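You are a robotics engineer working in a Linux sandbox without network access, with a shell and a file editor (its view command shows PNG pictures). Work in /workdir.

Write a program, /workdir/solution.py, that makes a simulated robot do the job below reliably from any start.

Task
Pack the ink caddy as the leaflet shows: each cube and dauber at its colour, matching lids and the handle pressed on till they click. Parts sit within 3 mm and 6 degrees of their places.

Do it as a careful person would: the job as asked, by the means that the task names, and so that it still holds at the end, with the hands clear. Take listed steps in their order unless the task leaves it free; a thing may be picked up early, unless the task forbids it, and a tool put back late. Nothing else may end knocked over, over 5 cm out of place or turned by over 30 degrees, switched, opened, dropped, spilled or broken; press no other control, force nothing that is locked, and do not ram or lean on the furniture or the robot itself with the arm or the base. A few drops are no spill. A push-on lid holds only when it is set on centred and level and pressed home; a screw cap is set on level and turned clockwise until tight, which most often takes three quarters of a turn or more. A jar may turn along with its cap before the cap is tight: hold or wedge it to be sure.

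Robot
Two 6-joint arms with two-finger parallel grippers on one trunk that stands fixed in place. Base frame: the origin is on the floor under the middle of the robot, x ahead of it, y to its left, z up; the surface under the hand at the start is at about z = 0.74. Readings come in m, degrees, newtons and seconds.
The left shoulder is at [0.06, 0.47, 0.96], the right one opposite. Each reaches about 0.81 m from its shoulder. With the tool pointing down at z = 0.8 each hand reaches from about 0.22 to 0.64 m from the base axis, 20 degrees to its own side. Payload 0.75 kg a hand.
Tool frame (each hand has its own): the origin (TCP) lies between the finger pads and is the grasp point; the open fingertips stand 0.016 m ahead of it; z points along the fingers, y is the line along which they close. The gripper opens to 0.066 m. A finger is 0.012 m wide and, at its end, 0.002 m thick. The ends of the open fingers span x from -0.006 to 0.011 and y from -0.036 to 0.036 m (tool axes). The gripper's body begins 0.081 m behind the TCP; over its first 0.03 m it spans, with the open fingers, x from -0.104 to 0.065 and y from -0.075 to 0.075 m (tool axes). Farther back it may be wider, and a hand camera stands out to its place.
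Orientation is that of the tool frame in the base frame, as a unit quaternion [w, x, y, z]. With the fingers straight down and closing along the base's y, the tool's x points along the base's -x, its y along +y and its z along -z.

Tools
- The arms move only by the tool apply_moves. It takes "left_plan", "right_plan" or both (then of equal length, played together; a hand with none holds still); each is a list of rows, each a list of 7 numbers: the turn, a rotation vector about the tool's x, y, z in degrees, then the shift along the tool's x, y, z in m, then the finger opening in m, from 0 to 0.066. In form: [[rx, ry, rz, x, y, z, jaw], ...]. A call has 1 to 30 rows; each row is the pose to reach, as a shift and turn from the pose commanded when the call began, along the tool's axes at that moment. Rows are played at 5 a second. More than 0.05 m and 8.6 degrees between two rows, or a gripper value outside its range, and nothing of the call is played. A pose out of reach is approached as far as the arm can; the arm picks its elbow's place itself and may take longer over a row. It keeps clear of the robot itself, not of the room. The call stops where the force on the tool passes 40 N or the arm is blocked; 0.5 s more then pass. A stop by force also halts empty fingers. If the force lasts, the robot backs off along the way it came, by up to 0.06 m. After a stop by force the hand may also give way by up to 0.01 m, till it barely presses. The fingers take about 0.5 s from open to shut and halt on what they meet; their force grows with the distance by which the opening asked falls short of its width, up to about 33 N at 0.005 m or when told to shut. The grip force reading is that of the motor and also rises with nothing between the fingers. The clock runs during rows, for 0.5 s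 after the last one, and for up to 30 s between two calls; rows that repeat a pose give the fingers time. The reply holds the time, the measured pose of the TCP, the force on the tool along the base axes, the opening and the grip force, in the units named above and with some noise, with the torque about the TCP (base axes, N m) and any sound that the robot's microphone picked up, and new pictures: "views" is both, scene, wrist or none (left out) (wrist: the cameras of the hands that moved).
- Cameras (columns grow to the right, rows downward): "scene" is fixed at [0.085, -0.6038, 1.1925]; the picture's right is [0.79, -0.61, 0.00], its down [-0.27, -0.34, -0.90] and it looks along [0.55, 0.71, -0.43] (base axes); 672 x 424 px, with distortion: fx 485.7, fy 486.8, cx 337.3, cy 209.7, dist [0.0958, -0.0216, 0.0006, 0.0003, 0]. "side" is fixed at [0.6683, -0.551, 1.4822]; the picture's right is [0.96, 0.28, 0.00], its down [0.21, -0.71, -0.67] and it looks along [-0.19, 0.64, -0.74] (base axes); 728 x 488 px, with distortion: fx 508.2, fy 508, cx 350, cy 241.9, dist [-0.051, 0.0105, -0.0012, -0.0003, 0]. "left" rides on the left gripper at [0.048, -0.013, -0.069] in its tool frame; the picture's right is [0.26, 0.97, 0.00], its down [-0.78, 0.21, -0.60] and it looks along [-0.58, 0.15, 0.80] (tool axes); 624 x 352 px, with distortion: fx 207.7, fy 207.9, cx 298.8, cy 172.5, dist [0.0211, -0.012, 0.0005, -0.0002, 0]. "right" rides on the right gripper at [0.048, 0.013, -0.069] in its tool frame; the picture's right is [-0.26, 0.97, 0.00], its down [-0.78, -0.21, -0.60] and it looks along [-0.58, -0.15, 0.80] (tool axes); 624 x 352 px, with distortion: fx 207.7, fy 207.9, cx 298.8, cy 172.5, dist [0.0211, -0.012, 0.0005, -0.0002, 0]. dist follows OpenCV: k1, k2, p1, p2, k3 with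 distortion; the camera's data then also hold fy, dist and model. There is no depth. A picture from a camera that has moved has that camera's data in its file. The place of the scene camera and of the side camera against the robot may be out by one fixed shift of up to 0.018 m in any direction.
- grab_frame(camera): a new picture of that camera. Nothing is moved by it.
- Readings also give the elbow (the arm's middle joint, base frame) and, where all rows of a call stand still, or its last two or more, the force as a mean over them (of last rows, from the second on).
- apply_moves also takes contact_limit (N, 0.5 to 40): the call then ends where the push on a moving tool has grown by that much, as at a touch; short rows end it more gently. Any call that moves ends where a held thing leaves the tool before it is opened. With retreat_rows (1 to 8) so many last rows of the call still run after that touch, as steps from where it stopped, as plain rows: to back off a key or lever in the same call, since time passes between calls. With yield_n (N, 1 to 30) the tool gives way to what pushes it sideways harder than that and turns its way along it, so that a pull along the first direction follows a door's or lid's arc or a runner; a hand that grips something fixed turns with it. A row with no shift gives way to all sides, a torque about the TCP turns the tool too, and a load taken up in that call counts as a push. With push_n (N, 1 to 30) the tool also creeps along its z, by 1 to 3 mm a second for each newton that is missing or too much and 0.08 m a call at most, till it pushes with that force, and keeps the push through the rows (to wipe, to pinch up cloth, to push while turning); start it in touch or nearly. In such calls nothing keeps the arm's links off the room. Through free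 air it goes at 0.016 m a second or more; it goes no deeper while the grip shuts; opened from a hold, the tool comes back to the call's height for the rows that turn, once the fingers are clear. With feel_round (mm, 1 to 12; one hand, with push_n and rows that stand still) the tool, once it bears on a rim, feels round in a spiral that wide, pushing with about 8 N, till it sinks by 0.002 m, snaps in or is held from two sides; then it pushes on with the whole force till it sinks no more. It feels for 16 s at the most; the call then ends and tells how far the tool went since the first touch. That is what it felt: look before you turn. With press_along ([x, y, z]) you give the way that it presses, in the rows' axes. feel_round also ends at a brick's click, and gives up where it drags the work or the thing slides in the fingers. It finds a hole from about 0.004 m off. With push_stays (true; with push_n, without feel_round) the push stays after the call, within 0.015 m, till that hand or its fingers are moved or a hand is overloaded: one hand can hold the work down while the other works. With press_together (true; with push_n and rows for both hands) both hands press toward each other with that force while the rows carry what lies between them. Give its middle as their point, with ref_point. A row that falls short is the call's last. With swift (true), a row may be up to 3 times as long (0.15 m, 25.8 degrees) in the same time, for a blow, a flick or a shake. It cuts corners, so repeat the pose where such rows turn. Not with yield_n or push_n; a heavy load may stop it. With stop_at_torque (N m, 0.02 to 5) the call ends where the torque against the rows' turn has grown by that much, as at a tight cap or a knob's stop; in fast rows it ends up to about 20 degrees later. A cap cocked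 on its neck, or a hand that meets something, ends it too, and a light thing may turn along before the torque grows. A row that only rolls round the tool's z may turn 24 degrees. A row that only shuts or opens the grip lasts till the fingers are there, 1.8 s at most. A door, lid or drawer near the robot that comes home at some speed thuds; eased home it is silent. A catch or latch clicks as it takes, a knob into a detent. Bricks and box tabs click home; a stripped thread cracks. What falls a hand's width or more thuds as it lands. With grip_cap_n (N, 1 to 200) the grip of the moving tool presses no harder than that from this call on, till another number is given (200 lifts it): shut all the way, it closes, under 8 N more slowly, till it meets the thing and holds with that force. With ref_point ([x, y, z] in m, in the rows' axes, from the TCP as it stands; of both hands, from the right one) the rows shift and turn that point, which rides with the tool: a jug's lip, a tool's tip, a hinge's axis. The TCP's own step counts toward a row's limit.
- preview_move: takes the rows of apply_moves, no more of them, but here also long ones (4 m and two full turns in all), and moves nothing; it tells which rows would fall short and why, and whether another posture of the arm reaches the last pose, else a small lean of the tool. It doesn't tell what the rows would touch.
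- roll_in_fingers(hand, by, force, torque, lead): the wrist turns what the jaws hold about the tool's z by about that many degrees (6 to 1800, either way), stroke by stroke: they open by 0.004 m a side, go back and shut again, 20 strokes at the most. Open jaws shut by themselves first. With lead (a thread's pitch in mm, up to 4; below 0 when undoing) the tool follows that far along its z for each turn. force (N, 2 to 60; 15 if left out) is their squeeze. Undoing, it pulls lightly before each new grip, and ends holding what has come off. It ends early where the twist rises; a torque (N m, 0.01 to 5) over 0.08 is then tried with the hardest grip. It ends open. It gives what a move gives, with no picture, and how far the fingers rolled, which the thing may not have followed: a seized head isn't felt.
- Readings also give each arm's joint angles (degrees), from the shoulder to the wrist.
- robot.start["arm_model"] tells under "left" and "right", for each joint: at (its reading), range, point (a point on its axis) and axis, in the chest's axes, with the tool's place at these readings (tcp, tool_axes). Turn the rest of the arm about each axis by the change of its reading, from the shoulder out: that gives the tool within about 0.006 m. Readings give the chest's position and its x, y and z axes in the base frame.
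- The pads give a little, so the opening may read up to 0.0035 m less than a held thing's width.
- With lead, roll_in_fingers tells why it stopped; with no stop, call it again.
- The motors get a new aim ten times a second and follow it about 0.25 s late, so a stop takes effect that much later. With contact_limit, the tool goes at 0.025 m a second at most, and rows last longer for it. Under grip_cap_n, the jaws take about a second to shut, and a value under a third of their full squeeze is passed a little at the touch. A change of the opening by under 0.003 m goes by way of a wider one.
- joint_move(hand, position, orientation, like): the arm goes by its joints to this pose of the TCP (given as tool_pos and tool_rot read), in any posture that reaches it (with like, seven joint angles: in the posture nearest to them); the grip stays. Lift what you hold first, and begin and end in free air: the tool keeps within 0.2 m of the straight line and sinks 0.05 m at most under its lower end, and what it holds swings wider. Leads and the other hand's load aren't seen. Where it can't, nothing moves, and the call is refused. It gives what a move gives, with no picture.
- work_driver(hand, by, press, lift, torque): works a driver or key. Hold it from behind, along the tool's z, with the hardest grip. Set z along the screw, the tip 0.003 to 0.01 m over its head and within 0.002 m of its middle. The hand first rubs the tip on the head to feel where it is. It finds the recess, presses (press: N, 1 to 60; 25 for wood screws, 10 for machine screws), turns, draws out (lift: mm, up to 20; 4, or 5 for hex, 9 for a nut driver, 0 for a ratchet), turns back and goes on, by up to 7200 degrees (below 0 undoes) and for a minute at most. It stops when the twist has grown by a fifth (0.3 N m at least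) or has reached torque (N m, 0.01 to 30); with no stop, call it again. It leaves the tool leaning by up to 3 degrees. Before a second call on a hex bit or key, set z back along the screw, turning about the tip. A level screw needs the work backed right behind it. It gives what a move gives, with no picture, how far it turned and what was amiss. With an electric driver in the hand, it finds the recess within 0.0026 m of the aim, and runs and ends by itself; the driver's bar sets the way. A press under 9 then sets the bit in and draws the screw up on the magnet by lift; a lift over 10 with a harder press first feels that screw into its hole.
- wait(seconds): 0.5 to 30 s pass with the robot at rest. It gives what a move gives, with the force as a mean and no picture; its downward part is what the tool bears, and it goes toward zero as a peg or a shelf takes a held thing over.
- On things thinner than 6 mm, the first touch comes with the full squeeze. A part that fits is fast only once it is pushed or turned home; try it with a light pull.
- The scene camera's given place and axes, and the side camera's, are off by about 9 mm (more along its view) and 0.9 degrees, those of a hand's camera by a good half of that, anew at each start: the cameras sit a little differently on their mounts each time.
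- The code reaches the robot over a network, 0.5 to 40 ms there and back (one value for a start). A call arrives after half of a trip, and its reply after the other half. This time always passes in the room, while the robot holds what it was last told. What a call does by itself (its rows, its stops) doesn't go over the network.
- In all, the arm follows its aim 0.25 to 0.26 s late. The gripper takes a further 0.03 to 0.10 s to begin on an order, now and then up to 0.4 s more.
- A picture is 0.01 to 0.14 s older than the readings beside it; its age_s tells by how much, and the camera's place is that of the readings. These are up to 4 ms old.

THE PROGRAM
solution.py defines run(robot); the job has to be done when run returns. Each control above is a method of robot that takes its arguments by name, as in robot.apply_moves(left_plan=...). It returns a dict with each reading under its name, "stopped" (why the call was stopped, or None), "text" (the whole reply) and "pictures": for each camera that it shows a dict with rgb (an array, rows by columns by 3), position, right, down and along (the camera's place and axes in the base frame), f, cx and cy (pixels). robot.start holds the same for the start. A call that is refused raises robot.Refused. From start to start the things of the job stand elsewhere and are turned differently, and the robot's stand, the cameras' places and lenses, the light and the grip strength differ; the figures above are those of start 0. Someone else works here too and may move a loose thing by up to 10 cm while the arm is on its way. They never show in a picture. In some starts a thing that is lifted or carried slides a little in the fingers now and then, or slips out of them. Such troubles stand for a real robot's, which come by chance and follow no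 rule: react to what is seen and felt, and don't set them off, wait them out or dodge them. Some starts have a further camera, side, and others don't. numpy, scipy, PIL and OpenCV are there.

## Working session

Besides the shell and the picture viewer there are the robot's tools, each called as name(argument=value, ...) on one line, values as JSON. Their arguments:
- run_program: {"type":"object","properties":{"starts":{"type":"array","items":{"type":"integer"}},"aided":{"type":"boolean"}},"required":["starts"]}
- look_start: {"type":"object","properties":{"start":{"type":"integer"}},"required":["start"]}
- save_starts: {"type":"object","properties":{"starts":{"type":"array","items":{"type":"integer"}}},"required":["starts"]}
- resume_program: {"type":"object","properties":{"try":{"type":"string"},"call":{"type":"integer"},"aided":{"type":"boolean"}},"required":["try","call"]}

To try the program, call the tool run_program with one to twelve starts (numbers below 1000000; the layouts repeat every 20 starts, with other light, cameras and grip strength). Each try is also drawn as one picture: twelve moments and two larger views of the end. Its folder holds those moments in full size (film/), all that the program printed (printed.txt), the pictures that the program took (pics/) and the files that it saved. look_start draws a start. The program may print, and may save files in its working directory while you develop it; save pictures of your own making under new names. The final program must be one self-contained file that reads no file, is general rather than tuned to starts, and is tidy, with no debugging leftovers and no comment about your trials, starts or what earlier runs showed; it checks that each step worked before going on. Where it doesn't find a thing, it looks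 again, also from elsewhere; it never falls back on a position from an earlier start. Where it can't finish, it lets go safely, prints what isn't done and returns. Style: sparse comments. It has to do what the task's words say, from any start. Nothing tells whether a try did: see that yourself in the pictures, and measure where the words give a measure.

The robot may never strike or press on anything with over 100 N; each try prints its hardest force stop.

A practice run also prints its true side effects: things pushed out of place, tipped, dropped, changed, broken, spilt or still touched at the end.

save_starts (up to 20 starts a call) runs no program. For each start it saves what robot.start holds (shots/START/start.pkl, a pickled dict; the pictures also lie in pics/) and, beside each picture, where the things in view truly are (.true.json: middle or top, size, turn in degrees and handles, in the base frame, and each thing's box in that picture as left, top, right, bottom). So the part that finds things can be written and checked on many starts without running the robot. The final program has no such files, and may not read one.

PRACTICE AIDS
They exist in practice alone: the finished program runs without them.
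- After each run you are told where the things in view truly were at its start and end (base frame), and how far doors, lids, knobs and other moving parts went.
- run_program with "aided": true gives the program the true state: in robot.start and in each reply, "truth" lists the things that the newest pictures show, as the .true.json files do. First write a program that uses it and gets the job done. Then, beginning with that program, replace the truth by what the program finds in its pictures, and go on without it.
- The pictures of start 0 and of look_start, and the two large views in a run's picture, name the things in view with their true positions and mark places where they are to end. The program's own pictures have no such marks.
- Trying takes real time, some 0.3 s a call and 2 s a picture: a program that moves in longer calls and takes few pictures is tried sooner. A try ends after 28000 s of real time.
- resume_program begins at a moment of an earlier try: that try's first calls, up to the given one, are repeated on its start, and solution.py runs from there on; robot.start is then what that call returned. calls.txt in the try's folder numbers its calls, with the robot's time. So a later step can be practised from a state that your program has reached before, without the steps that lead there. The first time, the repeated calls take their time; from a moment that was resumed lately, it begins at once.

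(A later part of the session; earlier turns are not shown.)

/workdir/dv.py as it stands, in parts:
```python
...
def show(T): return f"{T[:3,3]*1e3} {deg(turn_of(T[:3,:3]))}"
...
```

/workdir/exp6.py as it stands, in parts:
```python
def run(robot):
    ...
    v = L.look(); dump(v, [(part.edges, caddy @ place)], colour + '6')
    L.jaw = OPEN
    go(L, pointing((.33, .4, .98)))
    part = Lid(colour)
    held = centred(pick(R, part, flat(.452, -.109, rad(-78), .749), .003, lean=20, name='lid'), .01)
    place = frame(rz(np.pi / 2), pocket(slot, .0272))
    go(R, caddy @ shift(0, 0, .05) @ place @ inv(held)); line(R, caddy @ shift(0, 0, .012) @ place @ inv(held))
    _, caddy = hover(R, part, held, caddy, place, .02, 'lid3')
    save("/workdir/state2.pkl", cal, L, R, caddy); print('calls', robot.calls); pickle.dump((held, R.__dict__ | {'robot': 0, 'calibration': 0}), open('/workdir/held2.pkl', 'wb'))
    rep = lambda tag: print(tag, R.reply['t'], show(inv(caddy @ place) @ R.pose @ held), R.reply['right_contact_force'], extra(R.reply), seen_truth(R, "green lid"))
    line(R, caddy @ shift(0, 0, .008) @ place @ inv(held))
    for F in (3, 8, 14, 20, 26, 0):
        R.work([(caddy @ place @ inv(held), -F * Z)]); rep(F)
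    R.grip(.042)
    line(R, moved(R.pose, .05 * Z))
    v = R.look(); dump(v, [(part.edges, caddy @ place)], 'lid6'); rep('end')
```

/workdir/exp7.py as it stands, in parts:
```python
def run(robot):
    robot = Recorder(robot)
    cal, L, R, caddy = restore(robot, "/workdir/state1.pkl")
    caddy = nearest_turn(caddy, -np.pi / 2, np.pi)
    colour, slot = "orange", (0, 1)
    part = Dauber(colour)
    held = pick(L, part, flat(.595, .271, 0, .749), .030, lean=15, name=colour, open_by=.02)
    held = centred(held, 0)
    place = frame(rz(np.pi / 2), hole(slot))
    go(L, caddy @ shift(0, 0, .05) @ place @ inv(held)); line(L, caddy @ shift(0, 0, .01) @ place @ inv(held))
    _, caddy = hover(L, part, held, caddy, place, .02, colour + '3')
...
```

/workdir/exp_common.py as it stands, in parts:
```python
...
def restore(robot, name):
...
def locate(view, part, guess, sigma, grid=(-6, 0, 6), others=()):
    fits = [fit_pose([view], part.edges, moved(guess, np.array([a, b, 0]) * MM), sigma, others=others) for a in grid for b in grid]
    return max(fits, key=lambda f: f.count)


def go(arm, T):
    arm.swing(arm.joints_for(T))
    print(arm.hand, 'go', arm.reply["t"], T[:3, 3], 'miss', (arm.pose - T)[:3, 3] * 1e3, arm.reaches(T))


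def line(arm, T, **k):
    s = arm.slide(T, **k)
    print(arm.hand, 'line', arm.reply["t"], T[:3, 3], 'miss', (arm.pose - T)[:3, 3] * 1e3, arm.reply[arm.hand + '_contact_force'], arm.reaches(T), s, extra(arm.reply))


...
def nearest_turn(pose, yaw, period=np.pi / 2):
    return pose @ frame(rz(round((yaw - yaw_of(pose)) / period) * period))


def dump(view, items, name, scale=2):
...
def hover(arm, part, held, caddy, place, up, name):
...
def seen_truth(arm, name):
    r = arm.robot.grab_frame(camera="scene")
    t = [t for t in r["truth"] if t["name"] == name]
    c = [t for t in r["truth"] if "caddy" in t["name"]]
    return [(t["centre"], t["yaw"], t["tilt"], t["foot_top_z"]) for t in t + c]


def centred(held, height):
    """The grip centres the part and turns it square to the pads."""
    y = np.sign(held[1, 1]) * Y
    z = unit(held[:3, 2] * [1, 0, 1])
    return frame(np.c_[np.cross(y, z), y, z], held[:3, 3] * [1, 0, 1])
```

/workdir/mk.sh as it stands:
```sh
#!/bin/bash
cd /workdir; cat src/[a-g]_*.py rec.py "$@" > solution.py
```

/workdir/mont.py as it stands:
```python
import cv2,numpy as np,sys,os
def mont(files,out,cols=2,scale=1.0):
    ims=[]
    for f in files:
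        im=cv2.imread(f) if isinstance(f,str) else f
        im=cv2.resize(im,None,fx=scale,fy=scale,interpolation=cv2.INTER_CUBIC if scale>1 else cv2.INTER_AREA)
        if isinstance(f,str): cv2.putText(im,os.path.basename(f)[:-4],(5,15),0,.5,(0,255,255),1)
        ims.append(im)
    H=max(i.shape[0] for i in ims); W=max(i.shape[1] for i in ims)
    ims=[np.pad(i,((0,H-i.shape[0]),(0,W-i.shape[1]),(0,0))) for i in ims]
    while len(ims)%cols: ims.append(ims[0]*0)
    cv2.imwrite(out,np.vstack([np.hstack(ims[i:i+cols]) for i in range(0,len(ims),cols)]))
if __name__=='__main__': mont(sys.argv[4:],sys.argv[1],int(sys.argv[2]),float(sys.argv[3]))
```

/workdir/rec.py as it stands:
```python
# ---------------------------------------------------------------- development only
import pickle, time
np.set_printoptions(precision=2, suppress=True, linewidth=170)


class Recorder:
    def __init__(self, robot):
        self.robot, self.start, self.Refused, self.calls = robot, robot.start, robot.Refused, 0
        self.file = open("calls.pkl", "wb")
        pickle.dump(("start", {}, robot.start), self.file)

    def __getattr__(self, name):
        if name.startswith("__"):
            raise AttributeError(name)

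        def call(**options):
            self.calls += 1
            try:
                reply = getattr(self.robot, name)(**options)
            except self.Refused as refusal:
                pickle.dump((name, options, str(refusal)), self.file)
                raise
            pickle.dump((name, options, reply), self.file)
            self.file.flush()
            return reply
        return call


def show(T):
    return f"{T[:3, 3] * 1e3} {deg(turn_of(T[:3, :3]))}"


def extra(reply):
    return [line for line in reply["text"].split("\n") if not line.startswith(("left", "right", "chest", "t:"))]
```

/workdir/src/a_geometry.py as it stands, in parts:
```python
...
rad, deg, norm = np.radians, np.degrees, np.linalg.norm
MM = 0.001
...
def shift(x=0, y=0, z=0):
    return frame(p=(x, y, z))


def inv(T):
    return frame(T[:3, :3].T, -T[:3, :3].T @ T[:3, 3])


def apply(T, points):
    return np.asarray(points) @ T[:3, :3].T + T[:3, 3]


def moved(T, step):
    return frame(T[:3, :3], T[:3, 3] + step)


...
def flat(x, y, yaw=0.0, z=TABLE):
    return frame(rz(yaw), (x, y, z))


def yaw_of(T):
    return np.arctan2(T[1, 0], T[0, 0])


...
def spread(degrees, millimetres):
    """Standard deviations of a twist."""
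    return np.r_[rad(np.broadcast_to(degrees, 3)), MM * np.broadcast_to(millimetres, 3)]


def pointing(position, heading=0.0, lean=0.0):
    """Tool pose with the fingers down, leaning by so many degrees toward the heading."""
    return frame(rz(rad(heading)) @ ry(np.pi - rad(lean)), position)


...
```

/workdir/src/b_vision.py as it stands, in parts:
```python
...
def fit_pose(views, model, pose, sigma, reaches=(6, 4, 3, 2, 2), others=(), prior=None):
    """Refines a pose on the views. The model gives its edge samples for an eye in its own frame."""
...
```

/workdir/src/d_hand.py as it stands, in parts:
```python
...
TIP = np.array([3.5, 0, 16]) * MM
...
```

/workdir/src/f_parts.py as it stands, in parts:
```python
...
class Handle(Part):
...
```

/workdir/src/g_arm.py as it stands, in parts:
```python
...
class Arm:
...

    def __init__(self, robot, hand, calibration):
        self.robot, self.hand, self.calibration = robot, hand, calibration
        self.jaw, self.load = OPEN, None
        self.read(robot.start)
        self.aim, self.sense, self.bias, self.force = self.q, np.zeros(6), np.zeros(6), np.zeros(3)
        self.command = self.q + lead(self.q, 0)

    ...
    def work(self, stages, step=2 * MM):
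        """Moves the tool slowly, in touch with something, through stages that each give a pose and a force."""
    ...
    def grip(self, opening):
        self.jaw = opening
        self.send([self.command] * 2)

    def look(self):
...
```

resume_program(try="011_start0", call=27, aided=true)

```text
start 0: the program ran to its end; ended at 161 s after 63 calls; force stops 0; side effects: none; picture: runs/016_start0/film.png
truly, at the start (base frame, m): weighted ink caddy middle [0.518, 0.055, 0.756], turned -90.0 degrees; red ink cube middle [0.41, 0.31, 0.755], turned 129.0 degrees; red dauber middle [0.763, 0.341, 0.764], turned -71.0 degrees; orange ink cube middle [0.523, 0.382, 0.759], turned -88.0 degrees; orange dauber middle [0.59, 0.271, 0.773], turned -88.0 degrees; yellow ink cube middle [0.454, 0.207, 0.759], turned -1.0 degrees; yellow dauber middle [0.588, 0.351, 0.773], turned -88.0 degrees; green ink cube middle [0.493, 0.267, 0.759], turned -20.0 degrees; green dauber middle [0.643, 0.206, 0.753], turned 134.0 degrees; blue ink cube middle [0.524, 0.33, 0.759], turned -88.0 degrees; blue dauber middle [0.604, 0.504, 0.764], turned 123.0 degrees; purple ink cube middle [0.408, 0.457, 0.756], turned 43.0 degrees; purple dauber middle [0.639, 0.35, 0.748], turned -84.0 degrees; red lid middle [0.515, -0.271, 0.754], turned 75.0 degrees; orange lid middle [0.428, -0.295, 0.752], turned -80.0 degrees; yellow lid middle [0.578, -0.083, 0.752], turned -153.0 degrees
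truly, at the end (base frame, m): weighted ink caddy middle [0.377, 0.027, 0.756], turned -94.0 degrees; red ink cube middle [0.41, 0.31, 0.755], turned 129.0 degrees; orange ink cube middle [0.523, 0.382, 0.759], turned -88.0 degrees; orange dauber middle [0.392, 0.025, 0.784], turned -85.0 degrees; yellow ink cube middle [0.454, 0.207, 0.759], turned -1.0 degrees; yellow dauber middle [0.588, 0.351, 0.773], turned -88.0 degrees; green ink cube middle [0.493, 0.267, 0.759], turned -20.0 degrees; green dauber middle [0.643, 0.206, 0.753], turned 134.0 degrees; blue ink cube middle [0.524, 0.33, 0.759], turned -88.0 degrees; blue dauber middle [0.604, 0.504, 0.764], turned 123.0 degrees; purple ink cube middle [0.408, 0.459, 0.755], turned 40.0 degrees; purple dauber middle [0.639, 0.35, 0.748], turned -84.0 degrees; red lid middle [0.515, -0.271, 0.754], turned 75.0 degrees; orange lid middle [0.428, -0.295, 0.752], turned -80.0 degrees; yellow lid middle [0.578, -0.083, 0.752], turned -153.0 degrees; green lid middle [0.447, -0.109, 0.754], turned -78.0 degrees
352, 0.026, 0.756], -89.0, 0, [0.74, 0.772])]
left line 100.0 [0.37 0.03 0.83] miss [-0.14 -0.4   1.41] [-1.9, 1.9, -3.1] True None []
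left line 101.0 [0.37 0.03 0.82] miss [-0.16 -0.66 -1.24] [1.0, -1.0, 2.7] True None []
over 101.0 [-1.59 -0.49  3.76] [ 0.21 -0.12 -0.21] [1.0, -1.0, 2.7] []
in 102.9 [-1.22 -0.07 -2.16] [ 0.04 -0.3  -0.47] [0.3, -2.0, 7.5] []
(-1.5, 0) [([0.364, 0.026, 0.796], -86.0, 0, [0.772, 0.82]), ([0.352, 0.026, 0.756], -89.0, 0, [0.74, 0.772])]
left line 104.1 [0.37 0.03 0.83] miss [0.02 0.59 0.83] [-1.0, 1.1, -3.9] True None []
left line 105.0 [0.37 0.02 0.82] miss [ 1.12  1.51 -1.3 ] [-3.9, 7.9, 0.9] True None []
over 105.0 [1.25 0.18 3.7 ] [ 0.25 -0.12  0.07] [-3.9, 7.9, 0.9] []
in 107.0 [ 0.39 -1.99 -3.52] [-0.17 -0.2   0.12] [-0.6, 3.5, 5.6] []
(0, -1.5) [([0.365, 0.025, 0.794], -85.0, 0, [0.77, 0.818]), ([0.352, 0.026, 0.756], -89.0, 0, [0.74, 0.772])]
left line 108.2 [0.37 0.02 0.83] miss [-1.34 -0.7   0.55] [-0.4, 2.0, -4.1] True None []
left line 109.1 [0.37 0.03 0.82] miss [-0.22  0.18 -0.92] [0.4, -1.9, 2.1] True None []
over 109.1 [0.01 0.31 4.08] [ 0.15 -0.3   0.21] [0.4, -1.9, 2.1] []
in 111.1 [ 0.45  0.47 -4.03] [ 0.09  0.22 -0.13] [0.1, 0.2, 4.2] []
(0, 0) [([0.366, 0.027, 0.794], -85.0, 0, [0.77, 0.818]), ([0.352, 0.026, 0.756], -89.0, 0, [0.74, 0.772])]
-9 112.5 [ 1.04  0.36 -9.05] [ 0.07  0.21 -0.07] [0.1, -1.8, 3.3] []
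-13 113.8 [  1.26   0.54 -12.93] [ 0.13  0.2  -0.13] [0.1, -1.0, 2.5] []
-17 115.2 [  1.74   0.14 -14.55] [ 0.07 -0.03 -0.11] [-0.7, -2.1, 10.0] []
-21 116.7 [  2.87  -0.83 -14.37] [-0.18 -0.4  -0.18] [-0.1, -2.3, 12.6] []
(0, 0) [([0.367, 0.026, 0.784], -85.0, 1, [0.76, 0.808]), ([0.352, 0.026, 0.756], -89.0, 0, [0.74, 0.772])]
left line 121.2 [0.38 0.02 0.86] miss [-0.88 -0.04  1.58] [-1.0, 1.1, -3.4] True None []
left go 129.6 [0.36 0.08 0.82] miss [ 0.95  0.16 -0.47] False
left go 134.9 [0.33 0.06 0.8 ] miss [-0.   -4.95  2.  ] True
left go 140.6 [0.4  0.05 0.84] miss [ 0.32  2.31 -1.94] True
left go 146.1 [0.33 0.4  0.98] miss [-0.17  0.8   0.17] True
right go 150.2 [ 0.55 -0.2   0.9 ] miss [ 0.18 -0.42  0.72] True
[ 604.28 -219.71  748.31] [-0.15  0.57 90.95] 0.7662821272775182 85.05731612780453
right go 158.9 [ 0.6  -0.22  0.87] miss [ 0.58 -0.08  0.56] True
[ 603.43 -222.31  749.79] [-0.32  0.99 90.45] 0.7245022296492489 52.88866276439517
right go 161.3 [ 0.6  -0.25  0.85] miss [0.37 0.14 0.42] True
[ 604.82 -215.95  746.97] [-0.07  0.95 90.7 ] 0.6112403005175041 64.18023155433794
no 2
63
```

```bash
cd /workdir; cat runs/016_start0/printed.txt | cut -c1-200; cd runs/016_start0; python ../../mont.py ../../v/a.png 2 0.65 orange{1,2,3,6}.png d0.png d1.png;  python ../../mont.py ../../v/b.png 2 0.65 h?.png
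```

```text
left go 69.6 [0.61 0.27 0.85] miss [-0.3   0.72 -0.01] True
orange dauber [594.42 274.05 748.52] [ 0.01 -0.09  0.  ] 0.41734343500812043 17.111080835332938
left line 71.2 [0.59 0.27 0.81] miss [ 0.51 -0.16  1.78] [10.0, -4.4, -2.3] True None []
orange dauber [595.15 274.46 748.12] [ 0.07 -0.16  0.  ] 0.4364502513319719 17.89446030461085
left line 72.7 [0.59 0.27 0.79] miss [-0.05 -0.22 -0.59] [1.8, -0.7, 1.6] True None []
width 0.0142 32.6 held [10.62 -0.02 43.6 ] [   0.42 -165.32    0.31]
left line 75.5 [0.59 0.27 0.85] miss [-0.53  0.21  0.33] [-0.9, -0.6, -3.3] True None []
left go 79.9 [0.37 0.02 0.87] miss [ 0.84 -2.06  3.44] True
left line 81.4 [0.37 0.02 0.83] miss [-0.8   1.42 -2.36] [1.5, -3.2, 2.3] True None []
held [ 9.21  0.88 44.74] [   0.08 -165.51    0.65] 0.2550489167335359 6.121174001604862 caddy [357.53  25.89 740.06] [  0.17  -0.23 -88.41] 0.9172016045016792 140.33184548875693
   in place [0.9  0.15 6.77] [0.41 0.15 0.15]
left line 82.7 [0.37 0.03 0.82] miss [-0.44 -0.24 -1.06] [0.9, -2.3, 3.0] True None []
over 82.7 [-0.47  0.11  3.94] [ 0.43  0.02 -0.26] [0.9, -2.3, 3.0] []
in 84.8 [ 1.13  0.23 -4.47] [0.03 0.04 0.21] [1.9, -2.0, 2.4] []
(0, 0) [([0.366, 0.026, 0.793], -87.0, 0, [0.769, 0.817]), ([0.352, 0.026, 0.756], -89.0, 0, [0.74, 0.772])]
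-9 86.4 [ 0.99  0.74 -9.42] [0.13 0.03 0.17] [0.7, -1.2, 2.1] []
-13 87.7 [  0.89   0.83 -13.9 ] [0.19 0.05 0.21] [0.9, -1.1, 2.6] []
-17 89.1 [  1.51   0.41 -14.33] [ 0.11 -0.23  0.12] [-0.5, -2.4, 9.8] []
-21 90.6 [  2.38  -0.59 -14.23] [-0.11 -0.43  0.09] [-2.2, 0.6, 12.0] []
(0, 0) [([0.367, 0.026, 0.784], -86.0, 0, [0.76, 0.808]), ([0.352, 0.026, 0.756], -89.0, 0, [0.74, 0.772])]
left line 92.0 [0.37 0.03 0.83] miss [ 1.5  -1.09  1.44] [0.1, -0.8, -3.9] True None []
left line 93.0 [0.37 0.03 0.82] miss [-0.02  0.79 -2.3 ] [0.5, 0.5, 1.7] True None []
over 93.0 [1.51 1.   2.7 ] [ 0.27 -0.03  0.04] [0.5, 0.5, 1.7] []
in 94.8 [ 1.95  0.88 -4.14] [ 0.22 -0.04  0.44] [1.3, -2.1, 3.3] []
(1.5, 0) [([0.367, 0.027, 0.794], -85.0, 1, [0.77, 0.818]), ([0.352, 0.026, 0.756], -89.0, 0, [0.74, 0.772])]
left line 96.0 [0.37 0.03 0.83] miss [-1.    0.36  1.23] [-1.0, 2.4, -4.0] True None []
left line 96.9 [0.37 0.03 0.82] miss [ 0.14 -0.05 -0.96] [0.4, -2.2, 1.6] True None []
over 96.9 [0.09 1.39 4.04] [-0.07  0.06 -0.15] [0.4, -2.2, 1.6] []
in 98.9 [ 0.58  0.97 -4.14] [-0.26 -0.08 -0.16] [1.0, -2.1, 4.2] []
(0, 1.5) [([0.365, 0.027, 0.794], -86.0, 1, [0.77, 0.818]), ([0.352, 0.026, 0.756], -89.0, 0, [0.74, 0.772])]
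left line 100.0 [0.37 0.03 0.83] miss [-0.14 -0.4   1.41] [-1.9, 1.9, -3.1] True None []
left line 101.0 [0.37 0.03 0.82] miss [-0.16 -0.66 -1.24] [1.0, -1.0, 2.7] True None []
over 101.0 [-1.59 -0.49  3.76] [ 0.21 -0.12 -0.21] [1.0, -1.0, 2.7] []
in 102.9 [-1.22 -0.07 -2.16] [ 0.04 -0.3  -0.47] [0.3, -2.0, 7.5] []
(-1.5, 0) [([0.364, 0.026, 0.796], -86.0, 0, [0.772, 0.82]), ([0.352, 0.026, 0.756], -89.0, 0, [0.74, 0.772])]
left line 104.1 [0.37 0.03 0.83] miss [0.02 0.59 0.83] [-1.0, 1.1, -3.9] True None []
left line 105.0 [0.37 0.02 0.82] miss [ 1.12  1.51 -1.3 ] [-3.9, 7.9, 0.9] True None []
over 105.0 [1.25 0.18 3.7 ] [ 0.25 -0.12  0.07] [-3.9, 7.9, 0.9] []
in 107.0 [ 0.39 -1.99 -3.52] [-0.17 -0.2   0.12] [-0.6, 3.5, 5.6] []
(0, -1.5) [([0.365, 0.025, 0.794], -85.0, 0, [0.77, 0.818]), ([0.352, 0.026, 0.756], -89.0, 0, [0.74, 0.772])]
left line 108.2 [0.37 0.02 0.83] miss [-1.34 -0.7   0.55] [-0.4, 2.0, -4.1] True None []
left line 109.1 [0.37 0.03 0.82] miss [-0.22  0.18 -0.92] [0.4, -1.9, 2.1] True None []
over 109.1 [0.01 0.31 4.08] [ 0.15 -0.3   0.21] [0.4, -1.9, 2.1] []
in 111.1 [ 0.45  0.47 -4.03] [ 0.09  0.22 -0.13] [0.1, 0.2, 4.2] []
(0, 0) [([0.366, 0.027, 0.794], -85.0, 0, [0.77, 0.818]), ([0.352, 0.026, 0.756], -89.0, 0, [0.74, 0.772])]
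-9 112.5 [ 1.04  0.36 -9.05] [ 0.07  0.21 -0.07] [0.1, -1.8, 3.3] []
-13 113.8 [  1.26   0.54 -12.93] [ 0.13  0.2  -0.13] [0.1, -1.0, 2.5] []
-17 115.2 [  1.74   0.14 -14.55] [ 0.07 -0.03 -0.11] [-0.7, -2.1, 10.0] []
-21 116.7 [  2.87  -0.83 -14.37] [-0.18 -0.4  -0.18] [-0.1, -2.3, 12.6] []
(0, 0) [([0.367, 0.026, 0.784], -85.0, 1, [0.76, 0.808]), ([0.352, 0.026, 0.756], -89.0, 0, [0.74, 0.772])]
left line 121.2 [0.38 0.02 0.86] miss [-0.88 -0.04  1.58] [-1.0, 1.1, -3.4] True None []
left go 129.6 [0.36 0.08 0.82] miss [ 0.95  0.16 -0.47] False
left go 134.9 [0.33 0.06 0.8 ] miss [-0.   -4.95  2.  ] True
left go 140.6 [0.4  0.05 0.84] miss [ 0.32  2.31 -1.94] True
left go 146.1 [0.33 0.4  0.98] miss [-0.17  0.8   0.17] True
right go 150.2 [ 0.55 -0.2   0.9 ] miss [ 0.18 -0.42  0.72] True
[ 604.28 -219.71  748.31] [-0.15  0.57 90.95] 0.7662821272775182 85.05731612780453
right go 158.9 [ 0.6  -0.22  0.87] miss [ 0.58 -0.08  0.56] True
[ 603.43 -222.31  749.79] [-0.32  0.99 90.45] 0.7245022296492489 52.88866276439517
right go 161.3 [ 0.6  -0.25  0.85] miss [0.37 0.14 0.42] True
[ 604.82 -215.95  746.97] [-0.07  0.95 90.7 ] 0.6112403005175041 64.18023155433794
no 2
63
```

View /workdir/v/a.png

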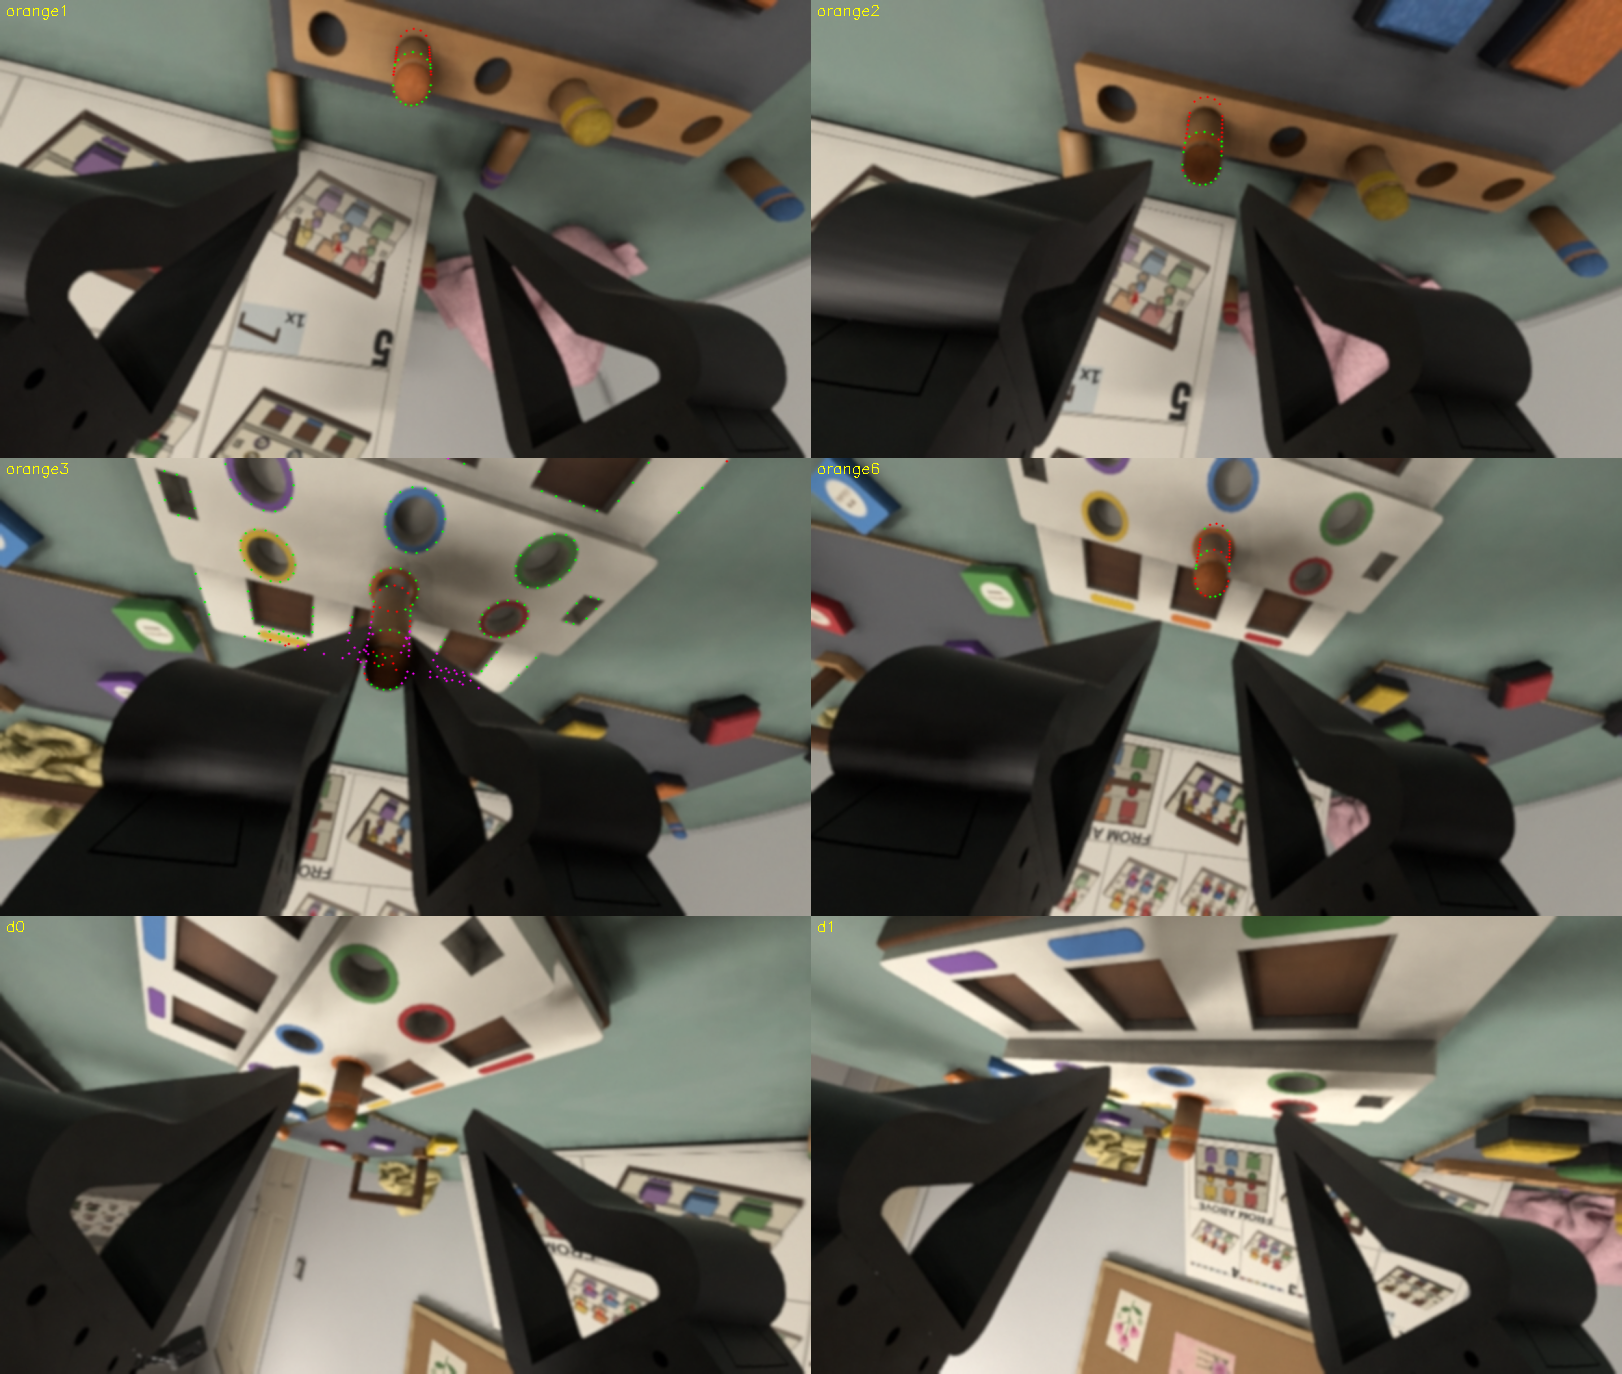

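View /workdir/v/b.png

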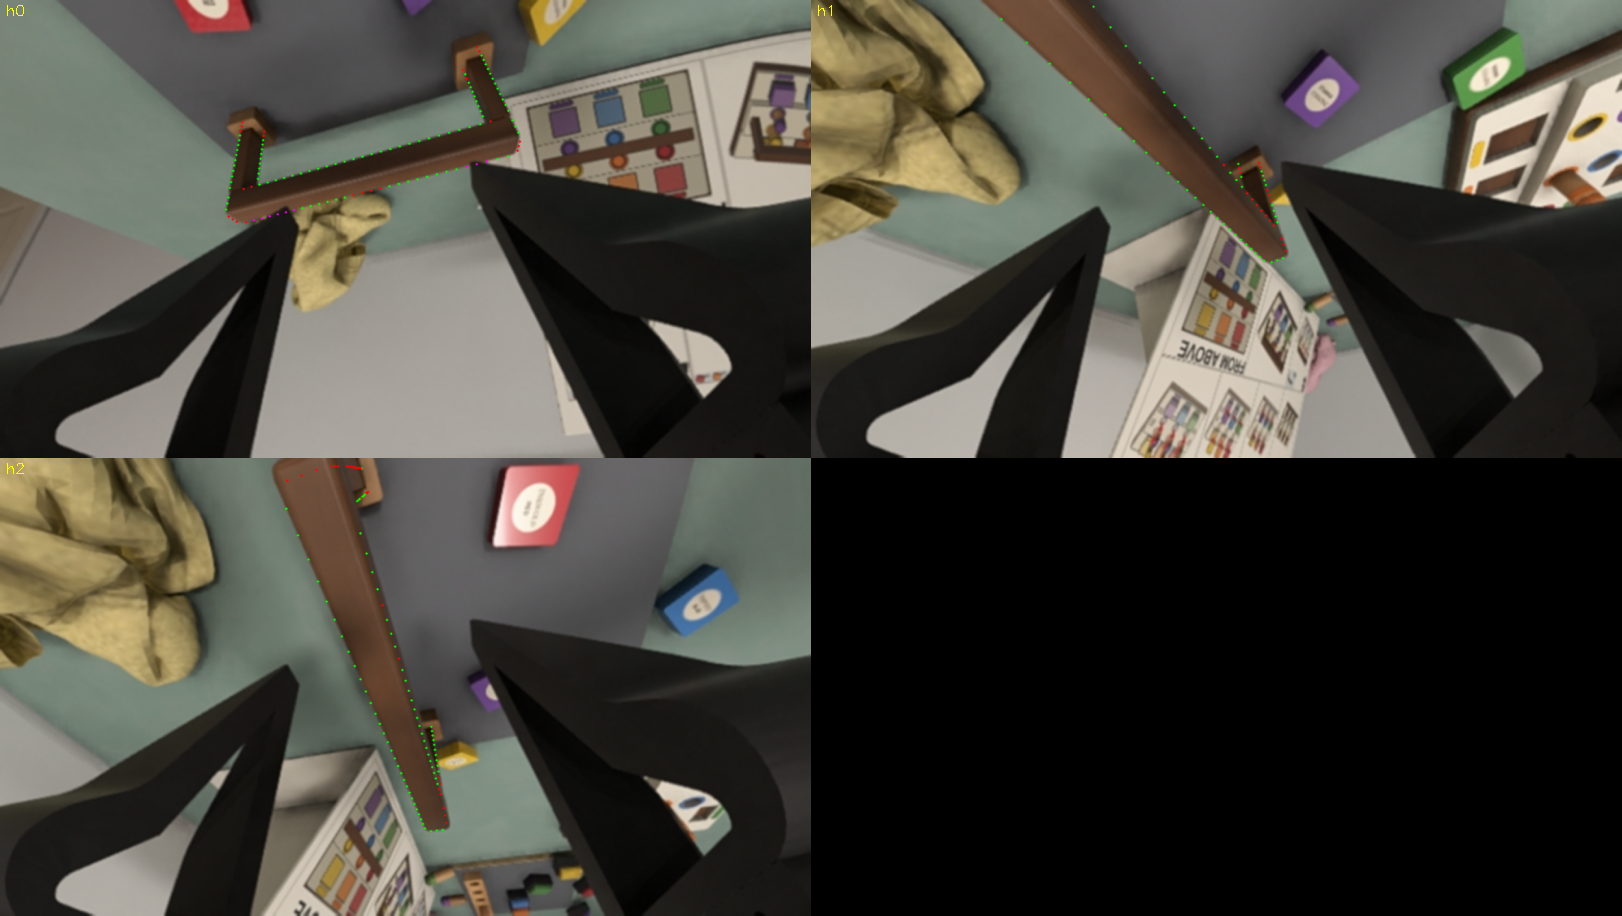

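```bash
cd /workdir
cat > exp8.py <<'EOF'


def run(robot):
    robot = Recorder(robot)
    cal, L, R, caddy = restore(robot, "/workdir/state1.pkl")
    caddy = nearest_turn(caddy, np.pi / 2, np.pi)
    part = Handle()
    pose = flat(.6043, -.2197, rad(91), .749)
    go(R, pointing((.58, -.2, .9), 10, 15)); v = R.look()
    f = locate(v, part, pose, spread([1, 1, 3], [4, 4, 1]), (-4, 0, 4)); pose = f.pose
    print(show(f.pose), f.share, f.count); dump(v, [(part.edges, f.pose)], 'h0')
    grasp = lambda pose: pointing(apply(pose, .078 * Z), deg(yaw_of(pose)), 15) @ shift(*-TIP)
    R.jaw = .04
    go(R, moved(grasp(pose), .04 * Z)); v = R.look()
    f = locate(v, part, pose, spread([.5, .5, 2], [1, 4, 1]), (-2, 0, 2)); pose = f.pose
    print(show(f.pose), f.share, f.count); dump(v, [(part.edges, f.pose)], 'h1')
    line(R, moved(grasp(pose), .015 * Z)); line(R, grasp(pose)); R.grip(0)
    held = inv(R.pose) @ pose; print(R.opening, show(held)); held = centred(held, 0)
    line(R, moved(R.pose, .025 * Z), step=.005)
    line(R, moved(R.pose, .04 * Z))
    place = shift(0, 0, .032)
    go(R, caddy @ shift(0, 0, .05) @ place @ inv(held)); line(R, caddy @ shift(0, 0, .015) @ place @ inv(held))
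    _, caddy = hover(R, part, held, caddy, place, .02, 'h2')
    for k, (p, h, l) in enumerate([((.33, .22, .84), -80, 25), ((.27, .17, .85), -40, 25), ((.44, .17, .85), -130, 20)]):
        go(L, pointing(p, h, l)); v = L.look()
        c = fit_pose([v], caddy_edges, caddy, spread(1.5, 4), (8, 6, 4, 3, 2, 2))
        f = locate(v, part, c.pose @ inv(caddy) @ R.pose @ held, spread(2, 3), (-2, 0, 2))
        print(c.share, c.count, f.share, f.count, show(inv(c.pose @ place) @ f.pose), show(inv(caddy @ place) @ R.pose @ held))
        dump(v, [(part.edges, f.pose), (caddy_edges, c.pose)], f'l{k}')
    print(robot.calls)
    pickle.dump((held, caddy, [a.__dict__ | {'robot': 0, 'calibration': 0} for a in (L, R)]), open('/workdir/held2.pkl', 'wb'))
    rep = lambda tag: print(tag, R.reply['t'], show(inv(caddy @ place) @ R.pose @ held), R.reply['right_contact_force'], extra(R.reply), seen_truth(R, "handle"))
    pose = lambda up: caddy @ place @ shift(0, 0, up * MM) @ inv(held)
    line(R, pose(4)); rep('over')
    for z in (0, -4, -8, -12, -16):
        R.work([(pose(z), 0 * Z)]); rep(z)
        dump(L.look(), [], f'z{-z}')
        if R.reply['right_contact_force'][2] > 22: break
EOF
./mk.sh exp_common.py exp8.py; python -c "import solution"
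```

```text
(no output)
```

resume_program(try="011_start0", call=27, aided=true)

```text
start 0: the program ran to its end; ended at 114 s after 37 calls; force stops 0; side effects: caddy handle is still touched; picture: runs/017_start0/film.png
truly, at the start (base frame, m): weighted ink caddy middle [0.518, 0.055, 0.756], turned -90.0 degrees; red ink cube middle [0.41, 0.31, 0.755], turned 129.0 degrees; red dauber middle [0.763, 0.341, 0.764], turned -71.0 degrees; orange ink cube middle [0.523, 0.382, 0.759], turned -88.0 degrees; orange dauber middle [0.59, 0.271, 0.773], turned -88.0 degrees; yellow ink cube middle [0.454, 0.207, 0.759], turned -1.0 degrees; yellow dauber middle [0.588, 0.351, 0.773], turned -88.0 degrees; green ink cube middle [0.493, 0.267, 0.759], turned -20.0 degrees; green dauber middle [0.643, 0.206, 0.753], turned 134.0 degrees; blue ink cube middle [0.524, 0.33, 0.759], turned -88.0 degrees; blue dauber middle [0.604, 0.504, 0.764], turned 123.0 degrees; purple ink cube middle [0.408, 0.457, 0.756], turned 43.0 degrees; purple dauber middle [0.639, 0.35, 0.748], turned -84.0 degrees; red lid middle [0.515, -0.271, 0.754], turned 75.0 degrees; orange lid middle [0.428, -0.295, 0.752], turned -80.0 degrees; yellow lid middle [0.578, -0.083, 0.752], turned -153.0 degrees
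truly, at the end (base frame, m): weighted ink caddy middle [0.352, 0.026, 0.756], turned -89.0 degrees; red ink cube middle [0.41, 0.31, 0.755], turned 129.0 degrees; orange ink cube middle [0.523, 0.382, 0.759], turned -88.0 degrees; orange dauber middle [0.59, 0.271, 0.773], turned -88.0 degrees; yellow ink cube middle [0.454, 0.207, 0.759], turned -1.0 degrees; yellow dauber middle [0.588, 0.351, 0.773], turned -88.0 degrees; green ink cube middle [0.493, 0.267, 0.759], turned -20.0 degrees; green dauber middle [0.643, 0.206, 0.753], turned 134.0 degrees; blue ink cube middle [0.524, 0.33, 0.759], turned -88.0 degrees; blue dauber middle [0.604, 0.504, 0.764], turned 123.0 degrees; purple ink cube middle [0.408, 0.457, 0.756], turned 43.0 degrees; purple dauber middle [0.639, 0.35, 0.748], turned -84.0 degrees; red lid middle [0.516, -0.271, 0.754], turned 75.0 degrees; orange lid middle [0.428, -0.295, 0.752], turned -80.0 degrees; yellow lid middle [0.578, -0.082, 0.752], turned -152.0 degrees; green lid middle [0.448, -0.109, 0.754], turned -78.0 degrees
 0.33 0.59] True
[ 604.91 -219.83  748.12] [-0.08 -0.04 91.23] 0.8023397600536163 90.66439288605864
right go 74.8 [ 0.6  -0.22  0.88] miss [0.84 0.32 0.65] True
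[ 605.41 -221.55  748.83] [ 0.27  0.06 90.9 ] 0.6522178165122108 39.78528680724486
right line 76.4 [ 0.61 -0.22  0.86] miss [-0.6   0.17 -0.15] [0.0, 0.3, 2.4] True None []
right line 77.5 [ 0.61 -0.22  0.84] miss [-0.04 -0.62  0.54] [2.8, 0.6, 2.5] True None []
0.015 [23.13  0.02 90.48] [   0.08 -164.82    0.14]
right line 81.0 [ 0.61 -0.22  0.87] miss [-0.03 -0.09  0.87] [0.5, -0.4, -4.0] True None []
right line 82.3 [ 0.61 -0.22  0.91] miss [ -0.22  -1.88 -10.5 ] [-4.4, -1.7, -2.7] True None []
right go 86.7 [0.36 0.02 0.92] miss [-0.29  0.37  4.83] True
right line 88.0 [0.36 0.02 0.88] miss [-0.74  0.74  1.47] [0.5, 0.7, 2.7] True None []
held [21.09  2.73 89.42] [   0.97 -163.41    1.66] 0.7290867113646589 22.601688052304425 caddy [358.2   26.46 739.98] [ 0.04 -0.22 91.51] 0.9528510822977079 149.59761992074013
   in place [ 0.38  4.35 18.07] [ 1.48  1.33 -0.58]
left go 94.3 [0.33 0.22 0.84] miss [-0.21 -0.14  0.25] True
0.6774092653921214 191.02941284057823 0.7151707062748099 85.10531404670239 [-3.74  0.78 12.51] [ 0.5   0.06 -0.56] [-1.32  1.63 16.5 ] [ 0.25 -0.08 -0.07]
left go 97.9 [0.27 0.17 0.85] miss [-0.26 -0.08  0.14] True
0.6415903423962506 130.24283950643886 0.7662470100824512 57.468525756183844 [-1.33  1.28 12.05] [ 0.11  0.99 -0.95] [-1.32  1.63 16.5 ] [ 0.25 -0.08 -0.07]
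left go 104.5 [0.44 0.17 0.85] miss [-0.06  0.62 -1.33] True
0.6739191069976808 189.3712690663483 0.5640753025288519 68.25311160599108 [-1.07  2.82 14.04] [1.87 1.33 0.12] [-1.32  1.63 16.5 ] [ 0.25 -0.08 -0.07]
20
right line 105.9 [0.36 0.02 0.87] miss [-0.15 -1.05  0.27] [1.1, 0.4, 1.7] True None []
over 105.9 [-1.25  0.67  4.27] [0.3  0.13 0.07] [1.1, 0.4, 1.7] [] [([0.352, 0.026, 0.756], -89.0, 0, [0.74, 0.772])]
0 107.5 [-0.8  -0.77  0.68] [-0.02  0.08  0.26] [1.1, -1.8, 7.5] [] [([0.352, 0.026, 0.756], -89.0, 0, [0.74, 0.772])]
-4 109.0 [-1.  -1.6  0.3] [-0.13  0.03  0.22] [0.0, -5.6, 10.3] [] [([0.352, 0.026, 0.756], -89.0, 0, [0.74, 0.772])]
-8 110.5 [-0.95 -2.73 -0.46] [-0.1  -0.15 -0.11] [-1.3, -6.0, 12.2] [] [([0.352, 0.026, 0.756], -89.0, 0, [0.74, 0.772])]
-12 112.2 [-0.76 -3.44 -0.83] [-0.1  -0.3  -0.24] [-1.3, -8.8, 16.3] [] [([0.352, 0.026, 0.756], -89.0, 0, [0.74, 0.772])]
-16 114.0 [  0.65  -1.71 -10.25] [-0.04 -0.34 -0.16] [-0.3, -4.7, 10.7] [] [([0.352, 0.026, 0.756], -89.0, 0, [0.74, 0.772])]
```

```bash
cd /workdir; cat runs/017_start0/printed.txt | cut -c1-200; cd runs/017_start0; python ../../mont.py ../../v/a.png 2 0.65 h?.png l?.png
```

```text
right go 69.6 [ 0.58 -0.2   0.9 ] miss [0.7  0.33 0.59] True
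[ 604.91 -219.83  748.12] [-0.08 -0.04 91.23] 0.8023397600536163 90.66439288605864
right go 74.8 [ 0.6  -0.22  0.88] miss [0.84 0.32 0.65] True
[ 605.41 -221.55  748.83] [ 0.27  0.06 90.9 ] 0.6522178165122108 39.78528680724486
right line 76.4 [ 0.61 -0.22  0.86] miss [-0.6   0.17 -0.15] [0.0, 0.3, 2.4] True None []
right line 77.5 [ 0.61 -0.22  0.84] miss [-0.04 -0.62  0.54] [2.8, 0.6, 2.5] True None []
0.015 [23.13  0.02 90.48] [   0.08 -164.82    0.14]
right line 81.0 [ 0.61 -0.22  0.87] miss [-0.03 -0.09  0.87] [0.5, -0.4, -4.0] True None []
right line 82.3 [ 0.61 -0.22  0.91] miss [ -0.22  -1.88 -10.5 ] [-4.4, -1.7, -2.7] True None []
right go 86.7 [0.36 0.02 0.92] miss [-0.29  0.37  4.83] True
right line 88.0 [0.36 0.02 0.88] miss [-0.74  0.74  1.47] [0.5, 0.7, 2.7] True None []
held [21.09  2.73 89.42] [   0.97 -163.41    1.66] 0.7290867113646589 22.601688052304425 caddy [358.2   26.46 739.98] [ 0.04 -0.22 91.51] 0.9528510822977079 149.59761992074013
   in place [ 0.38  4.35 18.07] [ 1.48  1.33 -0.58]
left go 94.3 [0.33 0.22 0.84] miss [-0.21 -0.14  0.25] True
0.6774092653921214 191.02941284057823 0.7151707062748099 85.10531404670239 [-3.74  0.78 12.51] [ 0.5   0.06 -0.56] [-1.32  1.63 16.5 ] [ 0.25 -0.08 -0.07]
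left go 97.9 [0.27 0.17 0.85] miss [-0.26 -0.08  0.14] True
0.6415903423962506 130.24283950643886 0.7662470100824512 57.468525756183844 [-1.33  1.28 12.05] [ 0.11  0.99 -0.95] [-1.32  1.63 16.5 ] [ 0.25 -0.08 -0.07]
left go 104.5 [0.44 0.17 0.85] miss [-0.06  0.62 -1.33] True
0.6739191069976808 189.3712690663483 0.5640753025288519 68.25311160599108 [-1.07  2.82 14.04] [1.87 1.33 0.12] [-1.32  1.63 16.5 ] [ 0.25 -0.08 -0.07]
20
right line 105.9 [0.36 0.02 0.87] miss [-0.15 -1.05  0.27] [1.1, 0.4, 1.7] True None []
over 105.9 [-1.25  0.67  4.27] [0.3  0.13 0.07] [1.1, 0.4, 1.7] [] [([0.352, 0.026, 0.756], -89.0, 0, [0.74, 0.772])]
0 107.5 [-0.8  -0.77  0.68] [-0.02  0.08  0.26] [1.1, -1.8, 7.5] [] [([0.352, 0.026, 0.756], -89.0, 0, [0.74, 0.772])]
-4 109.0 [-1.  -1.6  0.3] [-0.13  0.03  0.22] [0.0, -5.6, 10.3] [] [([0.352, 0.026, 0.756], -89.0, 0, [0.74, 0.772])]
-8 110.5 [-0.95 -2.73 -0.46] [-0.1  -0.15 -0.11] [-1.3, -6.0, 12.2] [] [([0.352, 0.026, 0.756], -89.0, 0, [0.74, 0.772])]
-12 112.2 [-0.76 -3.44 -0.83] [-0.1  -0.3  -0.24] [-1.3, -8.8, 16.3] [] [([0.352, 0.026, 0.756], -89.0, 0, [0.74, 0.772])]
-16 114.0 [  0.65  -1.71 -10.25] [-0.04 -0.34 -0.16] [-0.3, -4.7, 10.7] [] [([0.352, 0.026, 0.756], -89.0, 0, [0.74, 0.772])]
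```

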